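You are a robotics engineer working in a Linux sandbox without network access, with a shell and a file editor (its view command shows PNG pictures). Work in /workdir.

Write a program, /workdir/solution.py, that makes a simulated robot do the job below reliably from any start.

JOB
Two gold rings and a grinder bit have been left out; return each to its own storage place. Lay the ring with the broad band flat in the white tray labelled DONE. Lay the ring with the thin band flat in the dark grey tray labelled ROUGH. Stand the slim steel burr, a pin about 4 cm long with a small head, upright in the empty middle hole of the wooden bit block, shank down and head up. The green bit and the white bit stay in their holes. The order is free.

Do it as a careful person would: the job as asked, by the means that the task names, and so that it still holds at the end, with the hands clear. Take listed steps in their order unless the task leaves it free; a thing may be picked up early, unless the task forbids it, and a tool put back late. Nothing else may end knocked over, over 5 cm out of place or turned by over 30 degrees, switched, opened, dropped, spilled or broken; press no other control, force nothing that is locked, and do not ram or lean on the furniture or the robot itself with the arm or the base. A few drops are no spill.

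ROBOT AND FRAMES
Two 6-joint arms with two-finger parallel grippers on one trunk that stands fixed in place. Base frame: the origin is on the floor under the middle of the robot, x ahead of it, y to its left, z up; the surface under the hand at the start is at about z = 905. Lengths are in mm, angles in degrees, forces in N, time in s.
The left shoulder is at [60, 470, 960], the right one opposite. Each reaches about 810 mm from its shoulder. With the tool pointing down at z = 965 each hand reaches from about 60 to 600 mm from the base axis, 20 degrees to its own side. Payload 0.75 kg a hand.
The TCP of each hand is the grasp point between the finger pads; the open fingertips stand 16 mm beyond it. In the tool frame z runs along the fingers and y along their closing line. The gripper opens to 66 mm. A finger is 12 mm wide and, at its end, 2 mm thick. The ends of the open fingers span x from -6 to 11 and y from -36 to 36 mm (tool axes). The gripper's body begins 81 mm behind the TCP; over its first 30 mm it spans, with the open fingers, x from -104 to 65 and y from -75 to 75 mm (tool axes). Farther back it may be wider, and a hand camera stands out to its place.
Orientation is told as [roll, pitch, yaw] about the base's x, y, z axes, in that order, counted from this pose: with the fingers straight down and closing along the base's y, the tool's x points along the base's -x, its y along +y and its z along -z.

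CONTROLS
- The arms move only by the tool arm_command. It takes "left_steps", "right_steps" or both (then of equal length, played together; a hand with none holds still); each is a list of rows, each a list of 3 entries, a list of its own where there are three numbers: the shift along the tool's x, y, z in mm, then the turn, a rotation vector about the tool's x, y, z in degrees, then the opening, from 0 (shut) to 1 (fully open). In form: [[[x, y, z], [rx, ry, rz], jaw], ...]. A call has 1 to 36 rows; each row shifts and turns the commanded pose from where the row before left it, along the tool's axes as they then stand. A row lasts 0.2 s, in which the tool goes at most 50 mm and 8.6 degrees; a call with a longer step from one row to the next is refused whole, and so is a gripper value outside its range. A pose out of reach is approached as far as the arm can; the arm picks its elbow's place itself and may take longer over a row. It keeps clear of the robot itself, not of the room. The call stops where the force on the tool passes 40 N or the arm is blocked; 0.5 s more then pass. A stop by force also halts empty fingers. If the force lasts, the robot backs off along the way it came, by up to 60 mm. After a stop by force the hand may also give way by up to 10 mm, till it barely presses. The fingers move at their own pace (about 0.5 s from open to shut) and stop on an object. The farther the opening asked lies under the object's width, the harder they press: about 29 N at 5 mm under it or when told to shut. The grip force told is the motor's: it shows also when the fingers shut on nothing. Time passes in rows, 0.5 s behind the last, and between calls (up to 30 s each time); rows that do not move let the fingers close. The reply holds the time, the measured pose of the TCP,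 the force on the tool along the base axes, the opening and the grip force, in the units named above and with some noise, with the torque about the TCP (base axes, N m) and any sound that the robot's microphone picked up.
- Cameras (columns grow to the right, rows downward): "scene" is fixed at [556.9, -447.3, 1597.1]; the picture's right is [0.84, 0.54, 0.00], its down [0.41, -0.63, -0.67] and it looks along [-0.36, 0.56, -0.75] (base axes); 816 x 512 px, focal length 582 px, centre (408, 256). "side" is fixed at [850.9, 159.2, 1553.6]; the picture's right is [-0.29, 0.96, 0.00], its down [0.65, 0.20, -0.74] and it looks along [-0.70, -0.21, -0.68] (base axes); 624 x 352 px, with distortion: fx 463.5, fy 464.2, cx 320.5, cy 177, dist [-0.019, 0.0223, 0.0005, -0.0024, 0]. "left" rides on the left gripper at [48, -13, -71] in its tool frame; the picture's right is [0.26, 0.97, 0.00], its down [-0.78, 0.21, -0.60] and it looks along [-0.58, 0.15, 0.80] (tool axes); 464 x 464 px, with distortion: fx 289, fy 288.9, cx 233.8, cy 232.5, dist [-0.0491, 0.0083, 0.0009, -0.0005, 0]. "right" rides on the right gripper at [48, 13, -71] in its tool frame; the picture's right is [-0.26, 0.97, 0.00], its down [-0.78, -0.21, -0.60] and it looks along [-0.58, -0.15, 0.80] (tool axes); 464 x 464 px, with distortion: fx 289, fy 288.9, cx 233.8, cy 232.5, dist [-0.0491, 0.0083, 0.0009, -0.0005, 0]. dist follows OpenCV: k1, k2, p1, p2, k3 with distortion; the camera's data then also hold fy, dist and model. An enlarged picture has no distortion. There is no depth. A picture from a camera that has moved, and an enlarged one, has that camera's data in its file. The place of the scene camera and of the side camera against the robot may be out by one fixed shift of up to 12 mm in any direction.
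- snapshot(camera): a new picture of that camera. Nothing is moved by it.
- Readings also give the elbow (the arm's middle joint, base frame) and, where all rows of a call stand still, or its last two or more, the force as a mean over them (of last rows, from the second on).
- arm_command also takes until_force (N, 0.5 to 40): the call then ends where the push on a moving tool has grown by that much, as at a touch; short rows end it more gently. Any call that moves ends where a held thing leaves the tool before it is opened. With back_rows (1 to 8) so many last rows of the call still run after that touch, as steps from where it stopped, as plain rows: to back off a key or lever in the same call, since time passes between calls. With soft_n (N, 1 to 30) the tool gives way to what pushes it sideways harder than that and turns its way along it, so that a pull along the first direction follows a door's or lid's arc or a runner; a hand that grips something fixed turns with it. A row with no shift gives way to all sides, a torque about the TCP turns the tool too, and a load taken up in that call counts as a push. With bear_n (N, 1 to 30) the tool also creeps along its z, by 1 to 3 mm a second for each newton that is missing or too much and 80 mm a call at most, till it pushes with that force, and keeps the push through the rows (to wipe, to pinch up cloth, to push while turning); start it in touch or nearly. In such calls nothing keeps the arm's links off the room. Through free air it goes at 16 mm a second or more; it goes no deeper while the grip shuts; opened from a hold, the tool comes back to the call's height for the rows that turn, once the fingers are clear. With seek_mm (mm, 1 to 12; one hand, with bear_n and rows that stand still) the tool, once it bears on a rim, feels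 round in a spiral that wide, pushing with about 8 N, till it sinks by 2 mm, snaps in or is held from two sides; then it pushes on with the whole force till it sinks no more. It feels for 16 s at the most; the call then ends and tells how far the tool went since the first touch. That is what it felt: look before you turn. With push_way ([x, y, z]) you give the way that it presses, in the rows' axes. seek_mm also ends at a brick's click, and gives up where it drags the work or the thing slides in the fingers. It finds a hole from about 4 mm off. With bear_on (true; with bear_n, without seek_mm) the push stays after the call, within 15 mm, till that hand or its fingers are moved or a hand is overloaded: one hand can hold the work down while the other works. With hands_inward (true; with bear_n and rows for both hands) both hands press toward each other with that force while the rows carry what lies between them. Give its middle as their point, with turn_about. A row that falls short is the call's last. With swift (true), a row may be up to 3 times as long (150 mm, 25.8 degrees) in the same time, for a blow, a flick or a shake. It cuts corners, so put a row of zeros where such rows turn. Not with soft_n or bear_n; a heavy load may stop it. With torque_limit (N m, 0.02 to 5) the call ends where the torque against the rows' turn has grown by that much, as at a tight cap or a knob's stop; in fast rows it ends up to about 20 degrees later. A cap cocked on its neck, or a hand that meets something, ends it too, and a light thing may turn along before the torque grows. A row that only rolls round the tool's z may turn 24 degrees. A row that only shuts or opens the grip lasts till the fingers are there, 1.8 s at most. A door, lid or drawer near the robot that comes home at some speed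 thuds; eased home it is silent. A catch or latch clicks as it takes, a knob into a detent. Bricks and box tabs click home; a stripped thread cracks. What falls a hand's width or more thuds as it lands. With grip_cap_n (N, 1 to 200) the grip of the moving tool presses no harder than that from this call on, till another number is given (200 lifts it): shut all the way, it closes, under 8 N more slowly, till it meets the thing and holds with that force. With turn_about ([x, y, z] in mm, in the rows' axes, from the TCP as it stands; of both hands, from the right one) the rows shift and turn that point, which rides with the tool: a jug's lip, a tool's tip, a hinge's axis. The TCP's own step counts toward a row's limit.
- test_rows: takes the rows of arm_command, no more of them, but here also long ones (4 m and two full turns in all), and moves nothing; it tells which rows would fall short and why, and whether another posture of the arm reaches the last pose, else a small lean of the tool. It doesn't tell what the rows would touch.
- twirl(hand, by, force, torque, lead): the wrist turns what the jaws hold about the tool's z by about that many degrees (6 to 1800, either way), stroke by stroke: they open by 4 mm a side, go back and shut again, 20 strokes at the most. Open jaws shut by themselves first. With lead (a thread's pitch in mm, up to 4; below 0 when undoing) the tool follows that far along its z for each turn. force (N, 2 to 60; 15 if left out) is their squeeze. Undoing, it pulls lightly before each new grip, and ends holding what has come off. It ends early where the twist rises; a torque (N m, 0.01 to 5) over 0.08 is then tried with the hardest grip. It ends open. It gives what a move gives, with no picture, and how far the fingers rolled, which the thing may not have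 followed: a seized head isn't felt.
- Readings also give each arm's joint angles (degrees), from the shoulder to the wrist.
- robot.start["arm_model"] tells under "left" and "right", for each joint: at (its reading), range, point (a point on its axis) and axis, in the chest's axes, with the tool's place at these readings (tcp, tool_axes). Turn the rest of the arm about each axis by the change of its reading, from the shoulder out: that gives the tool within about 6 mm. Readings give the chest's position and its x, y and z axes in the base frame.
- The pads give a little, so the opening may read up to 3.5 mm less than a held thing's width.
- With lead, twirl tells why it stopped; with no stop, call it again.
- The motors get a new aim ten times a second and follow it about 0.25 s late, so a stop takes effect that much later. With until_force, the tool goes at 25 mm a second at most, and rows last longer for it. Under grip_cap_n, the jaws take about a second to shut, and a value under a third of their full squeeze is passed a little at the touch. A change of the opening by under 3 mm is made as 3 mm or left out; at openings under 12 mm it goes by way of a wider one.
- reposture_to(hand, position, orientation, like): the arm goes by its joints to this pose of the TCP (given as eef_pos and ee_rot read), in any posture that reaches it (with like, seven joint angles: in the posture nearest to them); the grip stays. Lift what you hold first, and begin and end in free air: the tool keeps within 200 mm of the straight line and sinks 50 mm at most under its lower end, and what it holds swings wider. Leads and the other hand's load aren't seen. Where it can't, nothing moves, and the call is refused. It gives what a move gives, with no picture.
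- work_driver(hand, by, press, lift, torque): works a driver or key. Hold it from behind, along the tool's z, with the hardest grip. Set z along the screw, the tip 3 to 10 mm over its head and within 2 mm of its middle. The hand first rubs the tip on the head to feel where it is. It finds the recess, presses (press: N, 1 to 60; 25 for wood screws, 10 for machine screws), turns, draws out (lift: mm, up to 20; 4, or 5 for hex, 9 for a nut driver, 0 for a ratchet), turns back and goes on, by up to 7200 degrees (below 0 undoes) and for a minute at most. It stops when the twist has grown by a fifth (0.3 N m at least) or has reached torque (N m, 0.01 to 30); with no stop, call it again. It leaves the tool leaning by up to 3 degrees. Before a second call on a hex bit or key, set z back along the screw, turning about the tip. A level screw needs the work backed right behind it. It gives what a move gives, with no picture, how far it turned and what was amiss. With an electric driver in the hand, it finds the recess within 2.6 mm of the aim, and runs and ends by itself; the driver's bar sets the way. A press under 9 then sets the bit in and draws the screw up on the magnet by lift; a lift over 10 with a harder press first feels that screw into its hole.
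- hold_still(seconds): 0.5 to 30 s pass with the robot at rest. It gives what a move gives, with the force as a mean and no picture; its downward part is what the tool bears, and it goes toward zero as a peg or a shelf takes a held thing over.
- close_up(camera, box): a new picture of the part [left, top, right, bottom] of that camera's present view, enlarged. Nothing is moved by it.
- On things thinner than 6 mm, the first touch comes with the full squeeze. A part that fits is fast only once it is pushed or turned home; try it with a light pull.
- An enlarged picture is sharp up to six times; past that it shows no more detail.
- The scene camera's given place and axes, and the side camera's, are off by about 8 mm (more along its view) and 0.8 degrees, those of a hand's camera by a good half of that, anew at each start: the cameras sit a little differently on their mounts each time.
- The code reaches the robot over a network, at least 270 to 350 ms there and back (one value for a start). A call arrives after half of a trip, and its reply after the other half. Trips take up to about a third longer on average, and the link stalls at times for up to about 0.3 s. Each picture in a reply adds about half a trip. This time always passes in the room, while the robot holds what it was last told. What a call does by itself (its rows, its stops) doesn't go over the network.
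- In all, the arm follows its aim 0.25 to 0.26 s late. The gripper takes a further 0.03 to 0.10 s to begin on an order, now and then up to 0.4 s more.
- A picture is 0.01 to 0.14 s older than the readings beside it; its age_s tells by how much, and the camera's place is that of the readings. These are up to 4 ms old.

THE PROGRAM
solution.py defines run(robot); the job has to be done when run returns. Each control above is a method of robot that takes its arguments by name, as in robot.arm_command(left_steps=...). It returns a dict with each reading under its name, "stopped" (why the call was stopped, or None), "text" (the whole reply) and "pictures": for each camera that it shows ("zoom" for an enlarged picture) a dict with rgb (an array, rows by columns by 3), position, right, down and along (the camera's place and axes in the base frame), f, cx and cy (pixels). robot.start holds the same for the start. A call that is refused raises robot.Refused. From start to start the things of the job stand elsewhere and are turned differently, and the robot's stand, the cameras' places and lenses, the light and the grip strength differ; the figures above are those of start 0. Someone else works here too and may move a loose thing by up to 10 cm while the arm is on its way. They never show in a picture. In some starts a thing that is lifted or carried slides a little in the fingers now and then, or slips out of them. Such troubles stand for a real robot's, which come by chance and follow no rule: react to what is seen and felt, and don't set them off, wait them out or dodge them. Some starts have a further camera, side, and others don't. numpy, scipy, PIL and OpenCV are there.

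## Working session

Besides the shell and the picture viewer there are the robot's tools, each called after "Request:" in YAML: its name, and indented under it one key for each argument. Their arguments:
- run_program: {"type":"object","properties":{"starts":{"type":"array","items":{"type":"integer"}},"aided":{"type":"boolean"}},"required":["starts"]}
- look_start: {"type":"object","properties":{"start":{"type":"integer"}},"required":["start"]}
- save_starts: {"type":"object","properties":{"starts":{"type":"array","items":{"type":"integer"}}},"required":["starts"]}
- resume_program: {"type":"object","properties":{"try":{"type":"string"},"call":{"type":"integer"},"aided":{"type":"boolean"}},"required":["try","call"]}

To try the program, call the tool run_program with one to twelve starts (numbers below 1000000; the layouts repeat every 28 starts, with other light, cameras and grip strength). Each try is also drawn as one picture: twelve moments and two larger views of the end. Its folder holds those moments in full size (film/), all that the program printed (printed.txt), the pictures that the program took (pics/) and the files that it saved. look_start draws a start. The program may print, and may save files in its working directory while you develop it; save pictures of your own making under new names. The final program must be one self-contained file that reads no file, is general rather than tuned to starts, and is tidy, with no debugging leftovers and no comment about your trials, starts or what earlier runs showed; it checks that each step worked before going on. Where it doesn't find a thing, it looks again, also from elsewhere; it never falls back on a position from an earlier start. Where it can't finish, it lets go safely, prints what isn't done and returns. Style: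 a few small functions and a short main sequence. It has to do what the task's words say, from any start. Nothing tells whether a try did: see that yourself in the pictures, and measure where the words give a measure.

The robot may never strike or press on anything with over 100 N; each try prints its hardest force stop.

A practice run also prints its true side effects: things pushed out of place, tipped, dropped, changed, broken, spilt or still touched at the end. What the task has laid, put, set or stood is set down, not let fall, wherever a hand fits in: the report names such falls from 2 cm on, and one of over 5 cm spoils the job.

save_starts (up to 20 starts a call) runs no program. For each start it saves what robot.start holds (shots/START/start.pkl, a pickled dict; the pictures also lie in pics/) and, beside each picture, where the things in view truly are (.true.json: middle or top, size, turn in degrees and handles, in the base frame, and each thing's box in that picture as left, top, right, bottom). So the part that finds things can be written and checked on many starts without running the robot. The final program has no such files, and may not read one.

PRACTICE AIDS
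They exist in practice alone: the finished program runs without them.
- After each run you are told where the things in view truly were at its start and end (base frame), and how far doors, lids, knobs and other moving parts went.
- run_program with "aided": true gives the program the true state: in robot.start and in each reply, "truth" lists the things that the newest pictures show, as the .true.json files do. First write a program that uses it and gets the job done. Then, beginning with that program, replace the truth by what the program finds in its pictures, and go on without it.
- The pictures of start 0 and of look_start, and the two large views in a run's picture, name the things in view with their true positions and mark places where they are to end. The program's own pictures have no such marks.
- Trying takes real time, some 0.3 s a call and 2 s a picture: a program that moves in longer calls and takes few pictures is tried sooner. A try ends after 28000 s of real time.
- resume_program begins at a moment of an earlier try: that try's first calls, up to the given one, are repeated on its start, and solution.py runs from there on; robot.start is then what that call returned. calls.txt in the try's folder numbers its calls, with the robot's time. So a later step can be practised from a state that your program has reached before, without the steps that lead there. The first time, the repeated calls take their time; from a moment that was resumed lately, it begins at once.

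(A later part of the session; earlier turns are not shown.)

```bash
cd /workdir; ls; ls runs | tail -5; wc -l dev/*.py solution.py; cat dev/core.py
```

```text
__pycache__
dev
dev_022
log.txt
out
pics
runs
shots
solution.py
start0
026_start1007
026_start1008
026_start1009
026_start1010
026_start1011
    23 dev/a10.py
    10 dev/a2.py
    76 dev/a3.py
    14 dev/a4.py
    21 dev/a5.py
    18 dev/a6.py
    20 dev/a7.py
    12 dev/a8.py
    16 dev/a9.py
    15 dev/b1.py
     8 dev/b10.py
    12 dev/b11.py
    12 dev/b12.py
    27 dev/b13.py
    14 dev/b2.py
    25 dev/b3.py
    16 dev/b4.py
    17 dev/b5.py
    18 dev/b6.py
    13 dev/b7.py
    14 dev/b8.py
    33 dev/b9.py
    74 dev/base.py
    17 dev/brief.py
    14 dev/c1.py
    71 dev/cell0.py
   430 dev/core.py
    30 dev/e1.py
    91 dev/e10.py
    22 dev/e11.py
    33 dev/e12.py
    19 dev/e2.py
    21 dev/e3.py
    25 dev/e4.py
    32 dev/e5.py
    72 dev/e6.py
    21 dev/e7.py
    33 dev/e8.py
    19 dev/e9.py
    12 dev/ed.py
    16 dev/exp_peck.py
    10 dev/f1.py
     7 dev/f2.py
    16 dev/f3.py
    13 dev/f4.py
    17 dev/f5.py
    19 dev/g1.py
    13 dev/g2.py
    23 dev/g3.py
    16 dev/g4.py
    22 dev/g5.py
    34 dev/g6.py
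    14 dev/g7.py
     9 dev/g8.py
     5 dev/g9.py
    13 dev/h1.py
    27 dev/h2.py
    46 dev/h3.py
   504 dev/job.py
    25 dev/ld.py
    16 dev/mont.py
    11 dev/pick.py
    11 dev/pk.py
    71 dev/rig.py
   223 dev/see.py
     8 dev/show.py
    55 dev/spot.py
    46 dev/spy.py
    14 dev/summ.py
     5 dev/tagged.py
  1203 solution.py
  3982 total
import itertools
from collections import namedtuple

import cv2
import numpy as np
from scipy.optimize import least_squares
from scipy.spatial.transform import Rotation

BENCH = 905.0                        # height of the bench top
UP = np.array([0.0, 0.0, 1.0])
DOWN_POSE = np.diag([-1.0, 1.0, -1.0])
TIP = np.array([2.5, 0.0, 16.0])     # middle of the fingers' ends, tool frame
TIP_HALF = 5.0                       # half the width of a finger's end
FULL_OPEN = 66.0
JOINTS = [0, 1, 3, 4, 5, 6]          # the readings' entries that are real joints
SHOULDER = np.eye(6)[1]               # the joint that raises and lowers the whole arm
FRICTION = np.radians([0.15, 0.80, 0.36, 0.15, 0.2, 0.15])   # how far a joint trails its command


class Trouble(Exception):
    """A step did not work out."""


# ---------------------------------------------------------------- geometry

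def unit(v):
    return v / np.linalg.norm(v, axis=-1, keepdims=True)


def turn(vector):
    """Rotation matrix of a rotation vector in degrees."""
    return cv2.Rodrigues(np.radians(np.asarray(vector, float)))[0]


def turn_of(matrix):
    return Rotation.from_matrix(matrix).as_rotvec(degrees=True)


def way(heading):
    return np.array([np.cos(np.radians(heading)), np.sin(np.radians(heading)), 0.0])


def heading_of(v):
    return np.degrees(np.arctan2(v[1], v[0]))


def wrap(angle, period=360.0):
    return (angle + period / 2) % period - period / 2


def at_height(point, height):
    return np.array([point[0], point[1], BENCH + height])


def tool_axes(heading, lean=0.0):
    """The fingers lean from straight down toward the heading; the camera is on their rear side."""
    return turn(heading * UP) @ turn([0, -lean, 0]) @ DOWN_POSE


def angles_of(axes):
    heading = heading_of(axes[:, 1]) - 90
    return np.array([heading, np.degrees(np.arctan2(axes[:, 2] @ way(heading), -axes[2, 2]))])


def pose_at(point, height, heading, lean=0.0):
    """A pose is the fingertips' place followed by the hand's heading and lean."""
    return np.r_[at_height(point, height), heading, lean]


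def between(poses, pace, swing):
    """Steps of at most `pace` mm and `swing` degrees from the first pose through the others."""
    legs = [(a, b, max(np.linalg.norm((b - a)[:3]) / pace, np.linalg.norm((b - a)[3:]) / swing))
            for a, b in zip(poses, poses[1:])]
    return np.vstack([np.linspace(a, b, int(count) + 2)[1:] for a, b, count in legs])


def nearest_to(lines):
    """The point nearest to some lines, each given by a point and a direction."""
    across = [np.eye(3) - np.outer(ray, ray) for _, ray in lines]
    return np.linalg.solve(sum(across), sum(a @ point for a, (point, _) in zip(across, lines)))


def grid(us, vs):
    return np.stack(np.meshgrid(us, vs, indexing="ij"), -1)


class View:
    """A hand's picture, with the hand's pose and the place and axes of the camera on it."""

    def __init__(self, picture, tcp, tool, mount):
        self.rgb, self.tcp, self.tool = picture["rgb"], tcp, tool
        self.place, self.axes = tcp + tool @ mount[0], tool @ mount[1]
        self.focal = np.array([picture["f"], picture.get("fy", picture["f"])])
        self.centre = np.array([picture["cx"], picture["cy"]])
        self.k1, self.k2 = picture.get("dist", [0, 0])[:2]
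        self.free = np.ones(self.rgb.shape[:2], np.uint8)

    def cover(self, corners):
        """The part of the picture that a convex body takes up."""
        outline = np.clip(self.pixels(corners), -2e4, 2e4).astype(np.int32)
        return cv2.fillConvexPoly(np.zeros_like(self.free), cv2.convexHull(outline), 1)

    def hide(self, corners):
        """Mask a body, given from the fingertips in tool axes."""
        self.free = self.free & ~self.cover(self.tcp + (TIP + corners) @ self.tool.T)

    def lens(self, xy):
        r2 = np.minimum((xy ** 2).sum(-1, keepdims=True), 2.0)
        return 1 + self.k1 * r2 + self.k2 * r2 ** 2

    def pixels(self, points):
        d = (points - self.place) @ self.axes
        xy = d[..., :2] / np.maximum(d[..., 2:], 1.0)
        return self.centre + self.focal * xy * self.lens(xy)

    def rays(self, pixels):
        seen = xy = (pixels - self.centre) / self.focal
        for _ in range(4):
            xy = seen / self.lens(xy)
        return unit(np.concatenate([xy, np.ones_like(xy[..., :1])], -1) @ self.axes.T)

    def sample(self, points):
        """Colours at a grid of points, and which of them are in sight."""
        uv = (self.pixels(points) - 0.5).astype(np.float32)
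        rgb = cv2.remap(self.rgb.astype(np.float32), uv, None, cv2.INTER_LINEAR, borderMode=cv2.BORDER_REPLICATE)
        return rgb, cv2.remap(self.free, uv, None, cv2.INTER_NEAREST) > 0


class Plan:
    """A view redrawn on a plane; unless told otherwise it is level, with rows along x and columns along y."""

    def __init__(self, view, middle, half, step, ways=np.eye(3)[:2]):
        half = np.broadcast_to(half, 2)
        self.middle, self.step, self.ways, self.origin = middle, step, ways, middle - half @ ways
        self.points = self.point(grid(*[np.arange(int(2 * h / step) + 1) for h in half]))
        self.rgb, self.seen = view.sample(self.points)
        self.log = np.log(self.rgb + 8)

    def point(self, index):
        return self.origin + np.asarray(index) * self.step @ self.ways


def hit(place, rays, z):
    return place + rays * (z - place[..., 2:]) / rays[..., 2:]


def blur(image, sigma):
    return cv2.GaussianBlur(np.asarray(image, np.float32), (0, 0), sigma)


def shrink(mask, radius):
    return cv2.erode(mask.astype(np.uint8), np.ones((2 * radius + 1,) * 2, np.uint8)) > 0


def peak(scores):
    """Sub-pixel index and value of a map's highest point."""
    index = np.array(np.unravel_index(np.argmax(scores), scores.shape))
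    top, fine = scores[tuple(index)], index.astype(float)
    for axis, step in enumerate(np.eye(scores.ndim, dtype=int)):
        if 0 < index[axis] < scores.shape[axis] - 1:
            low, high = scores[tuple(index - step)], scores[tuple(index + step)]
            fine[axis] += 0.5 * (high - low) / max(2 * top - low - high, 1e-9)
    return fine, top


# ---------------------------------------------------------------- the arms

class Chain:
    """Kinematics of one arm in the frame of its readings."""

    def __init__(self, start, name):
        model, chest = start["arm_model"][name], np.array(start["chest position"])
        self.home = np.radians(np.array(model["at"])[JOINTS])
        self.limits = np.radians(np.array(model["range"])[JOINTS])
        self.points = np.array(model["point"])[JOINTS] + chest
        self.axes = unit(np.array(model["axis"])[JOINTS])
        self.tcp = np.array(model["tcp"]) + chest
        self.tool = Rotation.from_matrix(np.array(model["tool_axes"]).T).as_matrix()

    def pose(self, joints):
        """TCP, tool axes and Jacobian."""
        rot, shift, axes, points = np.eye(3), np.zeros(3), [], []
        for axis, point, angle in zip(self.axes, self.points, joints - self.home):
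            axes.append(rot @ axis)
            points.append(rot @ point + shift)
            rot = rot @ cv2.Rodrigues(axis * angle)[0]
            shift = points[-1] - rot @ point
        tcp, axes = rot @ self.tcp + shift, np.array(axes)
        return tcp, rot @ self.tool, np.vstack([np.cross(axes, tcp - np.array(points)).T, axes.T])

    def solve(self, tcp, axes, joints):
        """The posture nearest to `joints` that has this pose, or None."""
        for _ in range(25):
            now, now_axes, jacobian = self.pose(joints)
            error = np.r_[tcp - now, np.radians(turn_of(axes @ now_axes.T))]
            if np.abs(error * [1, 1, 1, 300, 300, 300]).max() < 0.01:
                return joints
            step = np.linalg.lstsq(jacobian, error, rcond=None)[0]
            joints = joints + step / max(1.0, np.abs(step).max() / 0.3)
        return None

    def easy(self, joints):
        """Is the posture well inside the ranges, with neither elbow nor wrist straight?"""
        if joints is None:
            return False
        room = np.minimum(joints - self.limits[:, 0], self.limits[:, 1] - joints)
        return np.degrees(room).min() > 4 and np.degrees(joints[[2, 4]]).min() > 18


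class Hand:
    """One arm with its camera. Places are those of the fingertips, corrected by the calibration."""

    def __init__(self, robot, name):
        self.robot, self.name, self.side = robot, name, 1 if name == "left" else -1
        self.chain = Chain(robot.start, name)
        self.shoulder = self.chain.points[1]
        self.bias, self.offset = np.eye(3), np.zeros(3)      # from the readings to the bench
        self.drift = np.zeros(3)                             # from the readings to the last picture's data
        self.jaw, self.sag, self.play = FULL_OPEN, np.zeros(6), FRICTION
        self.read(robot.start)
        self.commanded, self.angles, self.aim = (self.tcp, DOWN_POSE), np.zeros(2), self.joints
        self.picture = robot.start["pictures"][name]
        self.given = self.read_axes.T @ (self.picture["position"] - self.tcp), self.read_axes.T @ camera_axes(self.picture)
        self.mount = self.given

    def call(self, control, **arguments):
        try:
            return getattr(self.robot, control)(**arguments)
        except self.robot.Refused as refusal:
            raise Trouble(f"{control} was refused: {refusal}") from None

    def read(self, reply):
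        self.tcp = np.array(reply[self.name + "_eef_pos"])
        self.read_axes = Rotation.from_euler("xyz", reply[self.name + "_ee_rot"], degrees=True).as_matrix() @ DOWN_POSE
        self.joints = np.radians(np.array(reply[self.name + "_joint angles"])[JOINTS])
        self.opening = reply[self.name + "_opening"]

    @property
    def axes(self):
        return self.bias @ self.read_axes

    @property
    def tip(self):
        return self.tcp + self.drift + self.offset + self.axes @ TIP

    @property
    def pose(self):
        return np.r_[self.tip, self.angles]

    @property
    def holding(self):
        return self.jaw == 0 and self.opening > 0.7

    def posture(self, tip, axes, near):
        return self.chain.solve(tip - self.drift - self.offset - axes @ TIP, self.bias.T @ axes, near)

    def route(self, poses):
        """The present posture and those that follow for these poses, as far as they are in reach."""
        path = [self.posture(self.tip, self.axes, self.joints)]
        for step in poses:
            joints = self.posture(step[:3], tool_axes(*step[3:]), path[-1])
            if joints is None:
                break
            path.append(joints)

    def reaches(self, *poses):
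        steps = between([self.pose, *poses], 60.0, 12.0)
        path = self.route(steps)
        return len(path) > len(steps) and all(map(self.chain.easy, path[2:]))

    def send(self, postures):
        rows, (tcp, axes) = [], self.commanded
        for goal, goal_axes, _ in map(self.chain.pose, postures):
            count = int(max(np.linalg.norm(goal - tcp) / 45, np.linalg.norm(turn_of(axes.T @ goal_axes)) / 8)) + 1
            for left in range(count, 0, -1):
                shift, spin = axes.T @ (goal - tcp) / left, turn_of(axes.T @ goal_axes) / left
                tcp, axes = tcp + axes @ shift, axes @ turn(spin)
                rows.append(([shift.tolist(), spin.tolist(), self.jaw / FULL_OPEN], (tcp, axes)))
        for first in range(0, len(rows), 36):
            steps, poses = zip(*rows[first:first + 36])
            reply = self.call("arm_command", **{self.name + "_steps": list(steps)})
            self.read(reply)
            self.commanded = poses[-1]
            if reply["stopped"]:
                self.commanded, self.aim = (self.tcp, self.read_axes), self.joints
                self.angles = self.angles + wrap(angles_of(self.axes) - self.angles)
                raise Trouble(f"the {self.name} arm stopped: {reply['stopped']}")

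    def move(self, goal, pace=30.0):
        """A straight move through free air. Each joint is led by what it trails, which the move also learns."""
        steps = between([self.pose, goal], pace, 5.5)
        path = self.route(steps)
        if len(path) <= len(steps):
            raise Trouble(f"the {self.name} arm does not reach {goal[:3].round()}")
        ways = np.clip(np.degrees(np.diff(path, axis=0)) * len(steps) / 0.15, -1, 1)
        led = list(path[1:] + self.sag + ways * self.play)
        self.angles, self.aim = goal[3:], path[-1] + self.sag
        self.send(led + [led[-1], self.aim])
        miss = path[-1] - self.route([])[0]
        self.sag = np.clip(self.sag + 0.3 * miss, -0.03, 0.03)
        self.play = np.clip(self.play + 0.3 * miss * ways[-1], 0.5 * FRICTION, 1.8 * FRICTION)

    def shift(self, by, pace=10.0):
        self.move(self.pose + np.r_[by, 0, 0], pace)

    def nod(self, height):
        """Rise to a height by the shoulder alone, so that friction keeps the other joints put."""
        rate = self.chain.pose(self.joints)[2][2, 1]
        step = (height - self.tip[2]) / rate
        self.aim = self.aim + SHOULDER * (self.route([])[0] + self.sag + step - self.aim)
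        self.send([self.aim + SHOULDER * (np.sign(rate) * self.play - left * step) for left in (0.75, 0.5, 0.25, 0, 0)] + [self.aim])

    def touch(self, level, step=2.5, depth=15.0):
        """Sink by the shoulder in short steps until the hand rests on something, or is `depth` under the level."""
        down = -SHOULDER / self.chain.pose(self.joints)[2][2, 1]
        lead, heights = np.sign(down) * self.play, [self.tip[2]]
        self.aim = self.aim - lead / 2
        while level - depth < heights[-1] < heights[0] - step * len(heights) + 25:
            self.aim = self.aim + step * down
            self.send([self.aim + lead] * 2)
            heights.append(self.tip[2])
            patience = int(11 / step) if heights[0] - heights[-1] < step else 3 if heights[-1] > level + 1.5 else 2
            if len(heights) > patience and heights[-1 - patience] - heights[-1] < 0.2 * step * patience:
                break
        say('   touch', (np.array(heights) - level).round(1))

    def grip(self, opening):
        self.jaw = opening
        self.send([self.aim] * 3)

    def reading_of(self, picture):
        """The TCP and the tool's axes when a picture was taken."""
        tool = camera_axes(picture) @ self.given[1].T
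        return picture["position"] - tool @ self.given[0], tool

    def view_of(self, picture):
        """The picture with its camera placed by the calibration and the fingers masked."""
        tcp, tool = self.reading_of(picture)
        view = View(picture, tcp + self.offset, self.bias @ tool, self.mount)
        for side in (-1, 1):
            view.hide(finger(self.opening, side, 0.6))
        return view

    def shoot(self, box=None):
        reply = self.call("close_up", camera=self.name, box=box) if box else self.call("snapshot", camera=self.name)
        picture = reply["pictures"]["zoom" if box else self.name]
        self.drift = self.reading_of(picture)[0] - self.tcp
        return picture

    def close_up(self, point, half):
        """A view that shows `half` mm to each side of the point."""
        whole = View(self.picture, self.tip - self.axes @ TIP, self.axes, self.mount)
        size = np.array(whole.rgb.shape[1::-1])
        reach = np.clip(half * whole.focal[0] / ((point - whole.place) @ whole.axes[:, 2]), size.min() / 12, size.min() / 2)
        middle = np.clip(whole.pixels(point), reach, size - reach)
        return self.view_of(self.shoot(np.r_[middle - reach, middle + reach].round().astype(int).tolist()))


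def camera_axes(picture):
    return Rotation.from_matrix(np.array([picture["right"], picture["down"], picture["along"]]).T).as_matrix()


def finger(opening, side, margin=0.0):
    """Corners of one finger, from the fingertips' middle, in tool axes."""
    return np.array([[x * (half + margin), side * (opening / 2 + y), z]
                     for half, inner, outer, z in ((TIP_HALF, 0, 2, margin), (12, 0, 9, -20), (27, 6, 24, -62), (27, 12, 40, -80))
                     for x in (-1, 1) for y in (inner - margin, outer + margin)])


# ---------------------------------------------------------------- calibration

def calibrate_mount(hand, views):
    """Place the camera in the tool frame by where it sees the fingertips, which alone are dark in all views."""
    flat = grid(np.arange(-25, 25, 0.1), np.arange(-55, 55, 0.1))
    points = np.concatenate([flat, np.full_like(flat[..., :1], TIP[2])], -1)
    grey = np.max([view.sample(view.tcp + points @ view.tool.T)[0].mean(-1) for view in views], 0)
    dark, lines = grey < np.percentile(grey, [5, 60]) @ [0.65, 0.35], []
    for side in (-1, 1):
        _, labels, sizes, _ = cv2.connectedComponentsWithStats(np.uint8(dark & (side * flat[..., 1] > 10)))
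        own = points[labels == 1 + np.argmax(sizes[1:, cv2.CC_STAT_AREA])]
        corner = own[np.argmax(own @ [1, -0.6 * side, 0])]
        lines.append((TIP + [TIP_HALF, side * hand.opening / 2, 0], unit(corner - hand.mount[0])))
    hand.mount = nearest_to(lines), hand.mount[1]


def texture(view):
    """The bench's fine pattern, seen from above, and where that is valid."""
    plan = Plan(view, [400, 0, BENCH], (200, 500), 1.0)
    grey = plan.log.mean(-1)
    near = np.linalg.norm(plan.points - view.place, axis=-1) < 1.5 * (view.place[2] - BENCH)
    valid = shrink(plan.seen & near & (grey > np.median(grey[plan.seen & near]) - 0.7), 3)
    fine = blur(grey, 1.2) - blur(grey * valid, 7) / (blur(valid, 7) + 1e-3)
    return plan, np.clip(fine, -0.04, 0.04) * valid, valid


def matches(first, second, half=18, reach=22):
    """Pairs of plan points at which two textures show the same patch."""
    (plan, one, valid), (_, two, valid_two) = first, second
    both, edge, pairs = valid & valid_two, half + reach, []
    for i, j in itertools.product(*[range(edge, n - edge, 12) for n in one.shape]):
        patch = np.s_[i - half:i + half, j - half:j + half]
        if both[patch].mean() > 0.85:
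            index, score = peak(cv2.matchTemplate(two[i - edge:i + edge, j - edge:j + edge], one[patch], cv2.TM_CCOEFF_NORMED))
            if score > 0.55:
                pairs.append([plan.point([i, j]), plan.point(index - reach + [i, j])])
    return np.array(pairs).reshape(-1, 2, 3)


def calibrate_bias(hand, views):
    """Find how the hand is turned against its readings: the bench must look alike from all places."""
    textures = [texture(view) for view in views]
    links = [(i, j, matches(textures[i], textures[j])) for i, j in itertools.combinations(range(len(views)), 2)]

    def errors(x):
        each, gaps = x[4:].reshape(-1, 6), []

        def on_bench(k, points):
            view, rot = views[k], turn(x[:3] + each[k, :3])
            place = view.tcp + rot @ (view.place - view.tcp) + each[k, 3:] + x[3] * UP
            return hit(place, (points - view.place) @ rot.T, BENCH)[:, :2]

        for i, j, pairs in links:
            gap = (on_bench(i, pairs[:, 0]) - on_bench(j, pairs[:, 1])).ravel()
            gaps.append(np.sign(gap) * np.sqrt(np.log1p((gap / 0.6) ** 2)))
        return np.r_[np.concatenate(gaps), x[:4] / [4, 4, 4, 8], (each / [0.2, 0.2, 0.2, 0.6, 0.6, 0.6]).ravel()]

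    fit = least_squares(errors, np.zeros(4 + 6 * len(views)))
    hand.bias = turn(fit.x[:3]) @ hand.bias
    say('bias', fit.x[:4], [len(l[2]) for l in links])
```

```bash
cd /workdir; cat dev/job.py
```

```text
# ---------------------------------------------------------------- planning

HIGH, LOW = 70.0, 35.0               # fingertip heights that clear everything, and all but the bits
SLANT = -38.0                        # lean of the grasp from which the burr can be turned upright
OPENINGS = {"broad ring": 34.0, "thin ring": 34.0, "burr": 22.0}
WIDTHS = {"broad ring": (14.0, 22.0), "thin ring": (14.0, 22.0), "burr": (0.7, 3.5)}
BOXES = {"tray": [(68, 0, 2, 50, 16), (-68, 0, 2, 50, 16), (0, 48, 70, 2, 16), (0, -48, 70, 2, 16)],
         "block": [(0, 0, 45, 20, 20), (30, 0, 5, 5, 52), (-30, 0, 5, 5, 52)],
         "ring": [(0, 0, 10, 10, 6)], "burr": [(0, 0, 19, 3, 6)]}      # middle, half size and top of each part
BODY = np.vstack([grid([-33, 0, 37], np.linspace(-78, 78, 14)).reshape(-1, 2) @ np.eye(3)[:2] - 91 * UP]
                 + [[(x, y, z) for y in np.linspace(-31, 31, 6)]
                    for x, z in ((64, -87), (50, -87), (-55, -105), (-75, -112), (-95, -118), (-104, -134), (-112, -150))])


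def room(poses, opening, things):
    """The least gap between the hand and these things."""
    fingers = [finger(opening, side).reshape(4, 4, 3) for side in (-1, 1)]
    body = np.vstack([BODY] + [np.linspace(f[k], f[k + 1], 6).reshape(-1, 3) for f in fingers for k in range(3)])
    points, gaps = np.vstack([pose[:3] + body @ tool_axes(*pose[3:]).T for pose in poses]), [100.0]
    for name, thing in things.items():
        local = (points - at_height(thing.place, 0)) @ turn(thing.heading * UP)
        for x, y, half_x, half_y, top in BOXES[kind(name)]:
            gaps.append(np.max(np.c_[np.abs(local[:, :2] - [x, y]) - [half_x, half_y], local[:, 2] - top], 1).min())
    return min(gaps)


def lifted(pose, height):
    return pose_at(pose, max(height, pose[2] - BENCH), *pose[3:])


def choices(hand, options, opening, things, least=0.0, over=HIGH):
    """Of some (cost, pose) options, those that have room and are in reach, the best first."""
    rated = [(cost, room([goal], opening, things), goal) for cost, goal in options]
    for cost, gap, goal in sorted(rated, key=lambda r: r[0] + 3 * max(0.0, least + 12 - r[1])):
        if gap > least and hand.reaches(lifted(goal, over), goal):
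            yield goal


def first(goals, purpose):
    for goal in goals:
        return goal
    raise Trouble(f"no way was found to {purpose}")


def outward(hand, point):
    return heading_of(point - hand.shoulder)


def grasp_pose(point, heading, lean, height=0.0):
    """The pose in which the fingers' lowest part is at this point."""
    rise = TIP_HALF * abs(np.sin(np.radians(lean)))
    return pose_at(point + way(heading) * np.clip(lean / 8.5, -4.5, 4.5), height + rise, heading, lean)


def grasps(hand, point, headings, leans):
    """Options for a grasp; an upright hand that faces away from its shoulder costs least."""
    ahead = outward(hand, point)
    return [(abs(lean) + abs(wrap(heading - ahead)) / 15, grasp_pose(point, ahead + wrap(heading - ahead), lean))
            for heading in headings for lean in leans]


def rise(hand, height=HIGH):
    if hand.tip[2] < BENCH + height - 5:
        above = lifted(hand.pose, height)
        if len(hand.route([above])) < 2:
            above[:3] -= 40 * way(outward(hand, hand.tip))
        hand.move(above, 10.0)


def travel(hand, goal, height=HIGH, pace=30.0):
    """Up to a safe height, across, and down to the goal."""
    rise(hand, height)
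    hand.move(lifted(goal, height), pace)
    if goal[2] < BENCH + height:
        hand.move(goal, 10.0)


# ---------------------------------------------------------------- finding

SURVEY = np.array([(200, 270, 0), (350, 330, 0), (350, 130, 0), (200, 70, 0), (300, 75, -40)])    # x, y, heading of the left hand
FINDERS = {"tray": trays_in, "block": blocks_in, "ring": rings_in, "burr": rods_in}
PAIRS = (("white tray", "grey tray"), ("broad ring", "thin ring"))                # the first has the greater trait


def kind(name):
    return name.split()[-1]


def apart(one, other):
    return np.linalg.norm((one.place - other.place)[:2])


class Cell:
    """The two hands, of which one works at a time, and what is known of the things."""

    def __init__(self, robot):
        self.hands, self.active, self.held = [Hand(robot, "left"), Hand(robot, "right")], None, None
        self.things, self.seen_by, self.views, self.surveys = {}, {}, [], 0

    def take(self, hand):
        """Park the other hand and let this one work."""
        for other in self.hands:
            if other is not hand and self.active in (None, other):
                self.active = other
                travel(other, pose_at([260, 380 * other.side], 170, 0))
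        self.active = hand
        if hand:
            hand.offset = np.zeros(3)
        return hand

    def others(self, name):
        return {other: thing for other, thing in self.things.items() if other != name}

    def nearest_hand(self, *names):
        places = [(self.things.get(name) or self.find(name)).place for name in names]
        return min(self.hands, key=lambda hand: max(np.linalg.norm(place - hand.shoulder) for place in places))

    def survey(self):
        """Photograph the bench with both hands, each time from other places; the first time, calibrate them."""
        self.views, aside = [], 25 * way(137 * self.surveys) * (self.surveys > 0)
        for hand in self.hands:
            rise(self.take(hand))
            hand.jaw, pictures = FULL_OPEN, []
            for x, y, heading in SURVEY * [1, hand.side, hand.side] + aside:
                travel(hand, pose_at([x, y], 170, heading))
                pictures.append(hand.shoot())
            if self.surveys == 0:
                calibrate_mount(hand, [hand.view_of(picture) for picture in pictures])
                calibrate_bias(hand, [hand.view_of(picture) for picture in pictures[:4]])
            self.views += [keep('survey', hand.view_of(picture), hand=hand.name) for picture in pictures]
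        self.surveys += 1
        say('SURVEY', self.surveys)

    def is_new(self, name, thing):
        """Is this something else than the other things that are known?"""
        size = {"tray": 80, "ring": 30}.get(kind(name), 0)
        return all(apart(thing, other) > size for key, other in self.others(name).items() if kind(key) == kind(name))

    def leads(self, name):
        """The likeliest few places of a thing, going by the last survey."""
        found, leads = [], []
        for view in self.views:
            found += FINDERS[kind(name)](view, np.array([370, view.place[1]]), np.array([160, 230]))
        for thing in sorted(found, key=lambda thing: -thing.score):
            if self.is_new(name, thing) and all(apart(thing, lead) > 30 for lead in leads):
                leads.append(thing._replace(place=at_height(thing.place, 0)))
        say(' leads', name, [(round(float(t.score), 2), *t.place[:2].round().tolist()) for t in leads[:5]])
        return leads[:4]

    def guesses(self, name):
        yield from [self.things[name]] if name in self.things else self.leads(name)
        for _ in range(2):
            self.survey()
            yield from self.leads(name)

    def inspect(self, name, hand):
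        """Look closely at where a thing is thought to be; gives it, or None."""
        guess, (short, height) = self.things[name], (55, 120) if kind(name) == "tray" else (90, HIGH)
        ahead, far = outward(hand, guess.place), np.linalg.norm((guess.place - hand.shoulder)[:2])
        rise(self.take(hand))
        hand.jaw = FULL_OPEN
        travel(hand, pose_at(hand.shoulder + min(far - short, 520) * way(ahead), height, ahead))
        if kind(name) == "tray":
            found = trays_in(keep('close', hand.view_of(hand.shoot()), name=name, guess=tuple(guess)), guess.place, 100)
        elif kind(name) == "ring":
            found = [ring for ring in [ring_in(keep('close', hand.close_up(guess.place, 45), name=name, guess=tuple(guess)), guess, 30)] if ring.score > 0.55]
        elif name == "block":
            view = keep('close', hand.close_up(at_height(guess.place, 25), 75), name=name, guess=tuple(guess))
            found = [block._replace(trait=head_above(view, middle_hole(view, block))) for block in blocks_in(view, guess.place, 30)]
        else:
            found = burrs_in(keep('close', hand.close_up(guess.place, 55), name=name, guess=tuple(guess)), guess.place, 30)
        return next((thing._replace(place=at_height(thing.place, 0)) for thing in found if self.is_new(name, thing)), None)

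    def find(self, name, hand=None):
        """See a thing afresh, looking for it elsewhere if it has gone. Of a pair, the traits tell which is which."""
        for self.things[name] in self.guesses(name):
            thing = self.inspect(name, hand or self.nearest_hand(name))
            say(' find', name, self.active.name, shown(name, thing))
            if thing:
                self.things[name], self.seen_by[name] = thing, self.active
                break
            del self.things[name]
        else:
            raise Trouble(f"the {name} is nowhere to be seen")
        for one, other in PAIRS:
            if {one, other} <= self.things.keys() and self.things[one].trait < self.things[other].trait:
                for known in (self.things, self.seen_by):
                    known[one], known[other] = known[other], known[one]
                raise Trouble(f"the {one} was taken for the {other}")
        return thing

    def find_with_neighbours(self, name, hand=None):
        """The hands place things a little differently, so what stands close must be seen by the same one."""
        thing, hand = self.find(name, hand), self.active
        for other, neighbour in self.others(name).items():
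            if kind(other) in ("tray", "block") and apart(thing, neighbour) < 130 and self.seen_by.get(other) is not hand:
                self.find(other, hand)
        return thing

    def sight(self, hand, name, within):
        """Measure a ring or the burr again from the pose of the grasp."""
        guess = self.things[name]
        view = keep('sight', hand.close_up(guess.place, within + (22 if name == "burr" else 14)), name=name, guess=tuple(guess))
        thing = (burr_in if name == "burr" else ring_in)(view, guess, within)
        say('  sight', name, shown(name, thing))
        if thing.score < (0.44 if name == "burr" else 0.55):
            raise Trouble(f"the {name} is not lying where it was")
        self.things[name] = thing._replace(place=hit(view.place, thing.place - view.place, BENCH), trait=guess.trait)
        return self.things[name]


# ---------------------------------------------------------------- handling

def pick(cell, hand, name, goal):
    """Straddle the thing, rest the fingertips beside it, check by sight, and grip."""
    thing = cell.things[name]
    turned, lean = goal[3] - thing.heading, goal[4]
    travel(cell.take(hand), lifted(goal, HIGH))
    thing = cell.sight(hand, name, 25.0)
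    hand.grip(OPENINGS[name])
    for height in (14.0, 6.0, 6.0, 6.0, 6.0):
        hand.move(grasp_pose(thing.place, thing.heading + turned, lean, height), 6.0)
        hand.touch(goal[2])
        if abs(hand.tip[2] - goal[2]) > 12:
            raise Trouble(f"the fingers do not find the surface beside the {name}")
        hand.offset = hand.offset + (goal[2] - hand.tip[2]) * UP
        thing = cell.sight(hand, name, 10.0)
        goal = grasp_pose(thing.place, thing.heading + turned, lean)
        miss = np.abs((hand.tip - goal[:3]) @ turn(goal[3] * UP))
        say('  miss', miss, hand.offset, goal[3] - hand.angles[0])
        if miss[0] < (1.2 if lean == SLANT else 2.0) and miss[1] < 3.0:
            break
        hand.nod(hand.tip[2] + 6.0)
    else:
        raise Trouble(f"the fingers do not settle beside the {name}")
    hand.grip(0.0)
    say('  opening', hand.opening)
    if not WIDTHS[name][0] < hand.opening < WIDTHS[name][1]:
        hand.grip(OPENINGS[name])
        raise Trouble(f"the {name} was not gripped")
    cell.held = name, goal
    return thing


def put_down(cell, hand, goal, height=HIGH):
    """Carry the held thing to the goal, lower it till it rests, and let go."""
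    name = cell.held[0]
    travel(hand, lifted(goal, goal[2] - BENCH + 17.0), height, 15.0)
    hand.touch(goal[2])
    if abs(hand.tip[2] - goal[2]) > 10:
        raise Trouble(f"the {name} does not come to rest where it should")
    cell.things[name] = cell.things[name]._replace(place=at_height(hand.tip, 0))
    hand.grip(OPENINGS[name] - 4.0)
    cell.held = None
    hand.move(lifted(hand.pose, LOW), 10.0)


def recover(cell, hand):
    """After some trouble, put back what is still held and rise clear."""
    try:
        if cell.held and hand.holding:
            put_down(cell, hand, cell.held[1])
    except Trouble:
        hand.grip(OPENINGS[cell.held[0]] if cell.held else FULL_OPEN)
    if cell.held:
        cell.things[cell.held[0]] = cell.things[cell.held[0]]._replace(place=at_height(hand.tip, 0))
    cell.held = None


def carry_height(cell, hand, goal):
    """Low, unless something stands in the way."""
    steps = between([lifted(hand.pose, LOW), lifted(goal, LOW)], 15.0, 15.0)
    return LOW if room(steps, hand.opening, cell.others(cell.held[0])) > 10 else HIGH


# ---------------------------------------------------------------- the rings

def ring_is_home(cell, ring, tray):
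    ring, tray = cell.things[ring], cell.things[tray]
    return bool(np.all(np.abs((ring.place - tray.place) @ turn(tray.heading * UP))[:2] < [60, 40]))


def tray_pose(cell, hand, ring, tray):
    """Where the hand sets the ring down: as near the tray's middle and as upright as it can."""
    place, heading = cell.things[tray][1:3]
    spots = [(np.hypot(x, y) / 3, place + x * way(heading) + y * way(heading + 90)) for x in (-32, -16, 0, 16, 32) for y in (-12, 0, 12)]
    options = [(far + lean, grasp_pose(spot, outward(hand, spot), lean, TRAY_FLOOR)) for far, spot in spots for lean in (0.0, 12.0, 24.0, 36.0)]
    return first(choices(hand, options, OPENINGS[ring], cell.others(ring), 3.0), f"reach into the {tray}")


def lay_ring(cell, ring, tray):
    """Bring a ring a step nearer to lying in its tray; true once it is seen there."""
    hand = cell.nearest_hand(ring, tray)
    cell.find(tray, hand)
    cell.find_with_neighbours(ring, hand)
    if ring_is_home(cell, ring, tray):
        return True
    goal = tray_pose(cell, cell.take(hand), ring, tray)
    options = grasps(hand, cell.things[ring].place, range(0, 360, 15), (0.0, 12.0, 24.0))
    pick(cell, hand, ring, first(choices(hand, options, OPENINGS[ring], cell.others(ring), -3.0), f"grasp the {ring}"))
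    put_down(cell, hand, goal, carry_height(cell, hand, goal))
    return False


# ---------------------------------------------------------------- the burr

def slanted_grasps(cell, hand, burr, least):
    return choices(hand, grasps(hand, burr.place, [burr.heading], [SLANT]), OPENINGS["burr"], cell.others("burr"), least)


def reposition_burr(cell, hand):
    """Lay the burr where the right hand has the reach and the room to take it at a slant."""
    burr, right, others = cell.things["burr"], cell.hands[1], cell.others("burr")
    options = grasps(hand, burr.place, [burr.heading, burr.heading + 180], (0.0, 12.0, -12.0, 24.0, -24.0))
    grasp = first(choices(hand, options, OPENINGS["burr"], others, -3.0), "grasp the burr")
    turned = grasp[3] - burr.heading
    spots = [(np.linalg.norm(spot - burr.place[:2]) / 5 + abs(wrap(heading - burr.heading)) / 5, spot, heading)
             for spot in grid(range(320, 421, 20), range(-380, 1, 20)).reshape(-1, 2) for heading in range(0, 360, 20)]

    def suitable():
        for _, spot, heading in sorted(spots, key=lambda s: s[0]):
            place = at_height(spot, 0)
            rolled = [Thing(0, place + 15 * way(outward(right, place)), heading + off) for off in (0, -15, 15)]
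            if room([pose_at(place, 0, heading + 90)], 40.0, others) > 15 and all(any(True for _ in slanted_grasps(cell, right, r, 15.0)) for r in rolled):
                yield from choices(hand, grasps(hand, place, [heading + turned], [grasp[4]]), OPENINGS["burr"], others, 10.0)

    goal = first(suitable(), "lay the burr within reach")
    say('  reposition', grasp, goal)
    pick(cell, hand, "burr", grasp)
    put_down(cell, hand, goal, carry_height(cell, hand, goal))


class Pin:
    """The held burr: its shank's direction and end, from the fingertips in tool axes."""

    def __init__(self, hand, burr):
        self.hand, flat = hand, [1, 0, 1]
        self.shank = unit(hand.axes.T @ -(way(burr.heading) + 0.05 * UP) * flat)
        self.end = hand.axes.T @ (burr.place + 1.5 * UP - 19 * way(burr.heading) - hand.tip) * flat
        self.lean = np.degrees(np.arctan2(self.shank[0], self.shank[2])) + 2.0

    @property
    def point(self):
        return self.hand.tip + self.hand.axes @ self.end

    @property
    def corners(self):
        flank = np.cross(self.shank, [0, 1, 0])
        return np.array([self.end + along * self.shank + x * flank + [0, y, 0] for along in (0.4, -20) for x in (-1.5, 1.5) for y in (-2, 2)])

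    def look(self, view, within):
        return shank_end_in(view, self.end, self.shank, within)

    def measure(self, view, within):
        found = self.look(view, within)
        say('  end', found.place, round(found.score, 2))
        if found.score < 0.45:
            raise Trouble("the burr's shank is not where it should be")
        self.end = found.place

    def pose(self, point, heading):
        """The hand's pose in which the burr is upright with its end at this point."""
        return np.r_[point - tool_axes(heading, self.lean) @ self.end, heading, self.lean]

    def level(self, height):
        """The fingertips' height when the end is at this one."""
        return height + self.hand.tip[2] - self.point[2]

    def landing(self, height):
        """Where the end comes down when the shoulder alone moves."""
        axis = self.hand.chain.pose(self.hand.joints)[2][3:, 1]
        return hit(self.point, np.cross(axis, self.point - self.hand.shoulder), height)


def see_hole(hand, pin, around, within):
    """Find the hole, and measure the shank's end anew if it is in the same picture."""
    view = keep('hole', hand.close_up(around, within + 5), P=around)
    if np.linalg.norm(pin.point - around) < within:
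        pin.measure(view, (1.5, 1.5))
    view.hide(pin.corners)
    hole = hole_in(view, around, within)
    say('  hole', hole.place, round(hole.score, 2))
    if hole.score < 0.42:
        raise Trouble("the block's empty hole is not in sight")
    return hole.place, view


def gauge_hole(hand, pin, block, heading):
    """Sight the hole, tell its distance by the block's size, then feel the block's top beside it."""
    hole = middle_hole(keep('wide', hand.close_up(at_height(block.place, 35), 85), block=tuple(block)), block)
    for height in (45.0, 20.0):
        hand.move(pin.pose(hole + height * UP, heading), 12.0)
        hole, view = see_hole(hand, pin, hole, 16.0)
    say('  prior', hole)
    hole = hole_by_size(keep('size', hand.view_of(hand.shoot()), hole=hole, block=tuple(block)), hole, block.heading)
    pin.measure(keep('pin', hand.close_up(pin.point, 13.0)), (6.0, 2.0))
    hand.move(pin.pose(hole + 6 * way(heading + 90) + 10 * UP, heading), 5.0)
    hand.touch(pin.level(hole[2]), 1.5, 6.0)
    say('  sized', hole, 'touch', pin.point)
    if pin.point[2] < hole[2] - 6.0:
        raise Trouble("the burr does not find the block's top")
    hole[2] = pin.point[2]
    hand.nod(pin.level(hole[2] + 8.0))
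    return see_hole(hand, pin, hole, 18.0)[0]


def line_up(hand, pin, hole, aside):
    """Bring the shank's end by sight to where it will come down in the hole; gives the hole as last seen."""
    for _ in range(10):
        if pin.point[2] < hole[2] + 3.5:
            hand.nod(pin.level(hole[2] + 6.0))
        hole, view = see_hole(hand, pin, hole, 9.0)
        miss = pin.landing(hole[2]) - hole - aside
        say('   aim', (miss @ turn(hand.angles[0] * UP))[:2], round(pin.point[2] - hole[2], 1))
        if np.linalg.norm(miss) < 0.4:
            break
        hand.shift((hole[2] + 6.0 - pin.point[2]) * UP - miss, 3.0)
    return hole, view


def peck(hand, pin, hole, heading):
    """Line the shank up over the hole and lower it, again and again till it is felt and seen to slip in."""
    start, across, tops = hole, pin.end[1], []
    for beyond in (0.0, 0.0, 0.6, -0.6, 0.0, 1.2, -1.2, 0.3, -0.3):
        hole, view = line_up(hand, pin, hole, beyond * way(heading))
        if np.linalg.norm(hole - start) > 15 or abs(pin.end[1] - across) > 0.6:
            raise Trouble("the block or the burr is being pushed askew")
        hand.touch(pin.level(hole[2]), 1.5, 5.0)
        shows = pin.look(keep('contact', hand.close_up(pin.point, 12.0)), (1.2, 2.5)).score
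        say('  peck', beyond, (pin.point - hole) @ turn(heading * UP), round(shows, 2), tr())
        if pin.point[2] < hole[2] - 3.5 and shows < 0.6:
            return hole
        tops.append(pin.point[2])
        hole = hit(view.place, hole - view.place, np.mean(tops[-3:]))
    raise Trouble("the burr does not go into the hole")


def insert_burr(cell, hand, grasp):
    pin, block = Pin(hand, pick(cell, hand, "burr", grasp)), cell.things["block"]
    hand.move(lifted(hand.pose, 25.0), 8.0)
    pin.measure(keep('lifted', hand.close_up(pin.point, 13.0)), (7.0, 4.0))
    hand.offset = np.zeros(3)
    hole, ahead = at_height(block.place, BLOCK_TOP), outward(hand, block.place)
    headings = [(abs(off), ahead + wrap(block.heading + side + off - ahead)) for side in (-90, 90) for off in range(-35, 36, 5)]
    options = [(off / 2 + max(0, 45 - abs(heading - ahead)) / 2 + abs(heading - ahead) / 30, pin.pose(hole, heading))
               for off, heading in headings]
    heading = first(choices(hand, options, 13.0, cell.others("burr"), 1.0, HIGH + 15), "reach the hole")[3]
    say('  heading', heading, 'ahead', ahead, 'block', block.heading)
    travel(hand, pin.pose(hole + 45 * UP, heading), HIGH + 5, 12.0)
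    hole = peck(hand, pin, gauge_hole(hand, pin, block, heading), heading)
    say('  in', pin.point - hole, tr())
    hand.grip(13.0)
    cell.held = None
    cell.things["burr"] = Thing(0.0, at_height(hole, 0))
    hand.shift(5 * UP - 18 * way(heading), 5.0)


def stand_burr(cell):
    """Bring the burr a step nearer to standing in the block; true once it is seen there."""
    right = cell.hands[1]
    block = cell.find("block", right)
    if block.trait > 0.45 and "burr" in cell.things and apart(block, cell.things["burr"]) < 40:
        return True
    burr, hand = cell.find_with_neighbours("burr"), cell.seen_by["burr"]
    grasp = next(slanted_grasps(cell, right, burr, 5.0), None) if hand is right else None
    if grasp is None:
        reposition_burr(cell, hand)
    else:
        insert_burr(cell, right, grasp)
    return False


# ---------------------------------------------------------------- the job

def persist(cell, step, tries):
    """Repeat a step until it tells that it is done; gives the last trouble if it never does."""
    reason = "it was not seen in its place"
    for _ in range(tries):
        try:
            if step():
                return None
        except Trouble as trouble:
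            reason = str(trouble)
            say('TROUBLE', trouble, tr())
            recover(cell, cell.active)
    return reason


def run(robot):
    cell = Cell(robot)
    jobs = {"the broad ring is not in the white tray": lambda: lay_ring(cell, "broad ring", "white tray"),
            "the thin ring is not in the grey tray": lambda: lay_ring(cell, "thin ring", "grey tray"),
            "the burr does not stand in the block": lambda: stand_burr(cell)}
    persist(cell, lambda: cell.survey() or True, 2)
    for name in (*PAIRS[0], *PAIRS[1], "block", "burr"):
        persist(cell, lambda: cell.find(name), 1)
    for _ in range(2):
        reasons = {lack: say('JOB', lack) or persist(cell, step, 6) for lack, step in jobs.items()}
    persist(cell, lambda: cell.take(None) or True, 2)
    for lack, reason in reasons.items():
        if reason:
            print(f"Not done: {lack} ({reason}).")
```

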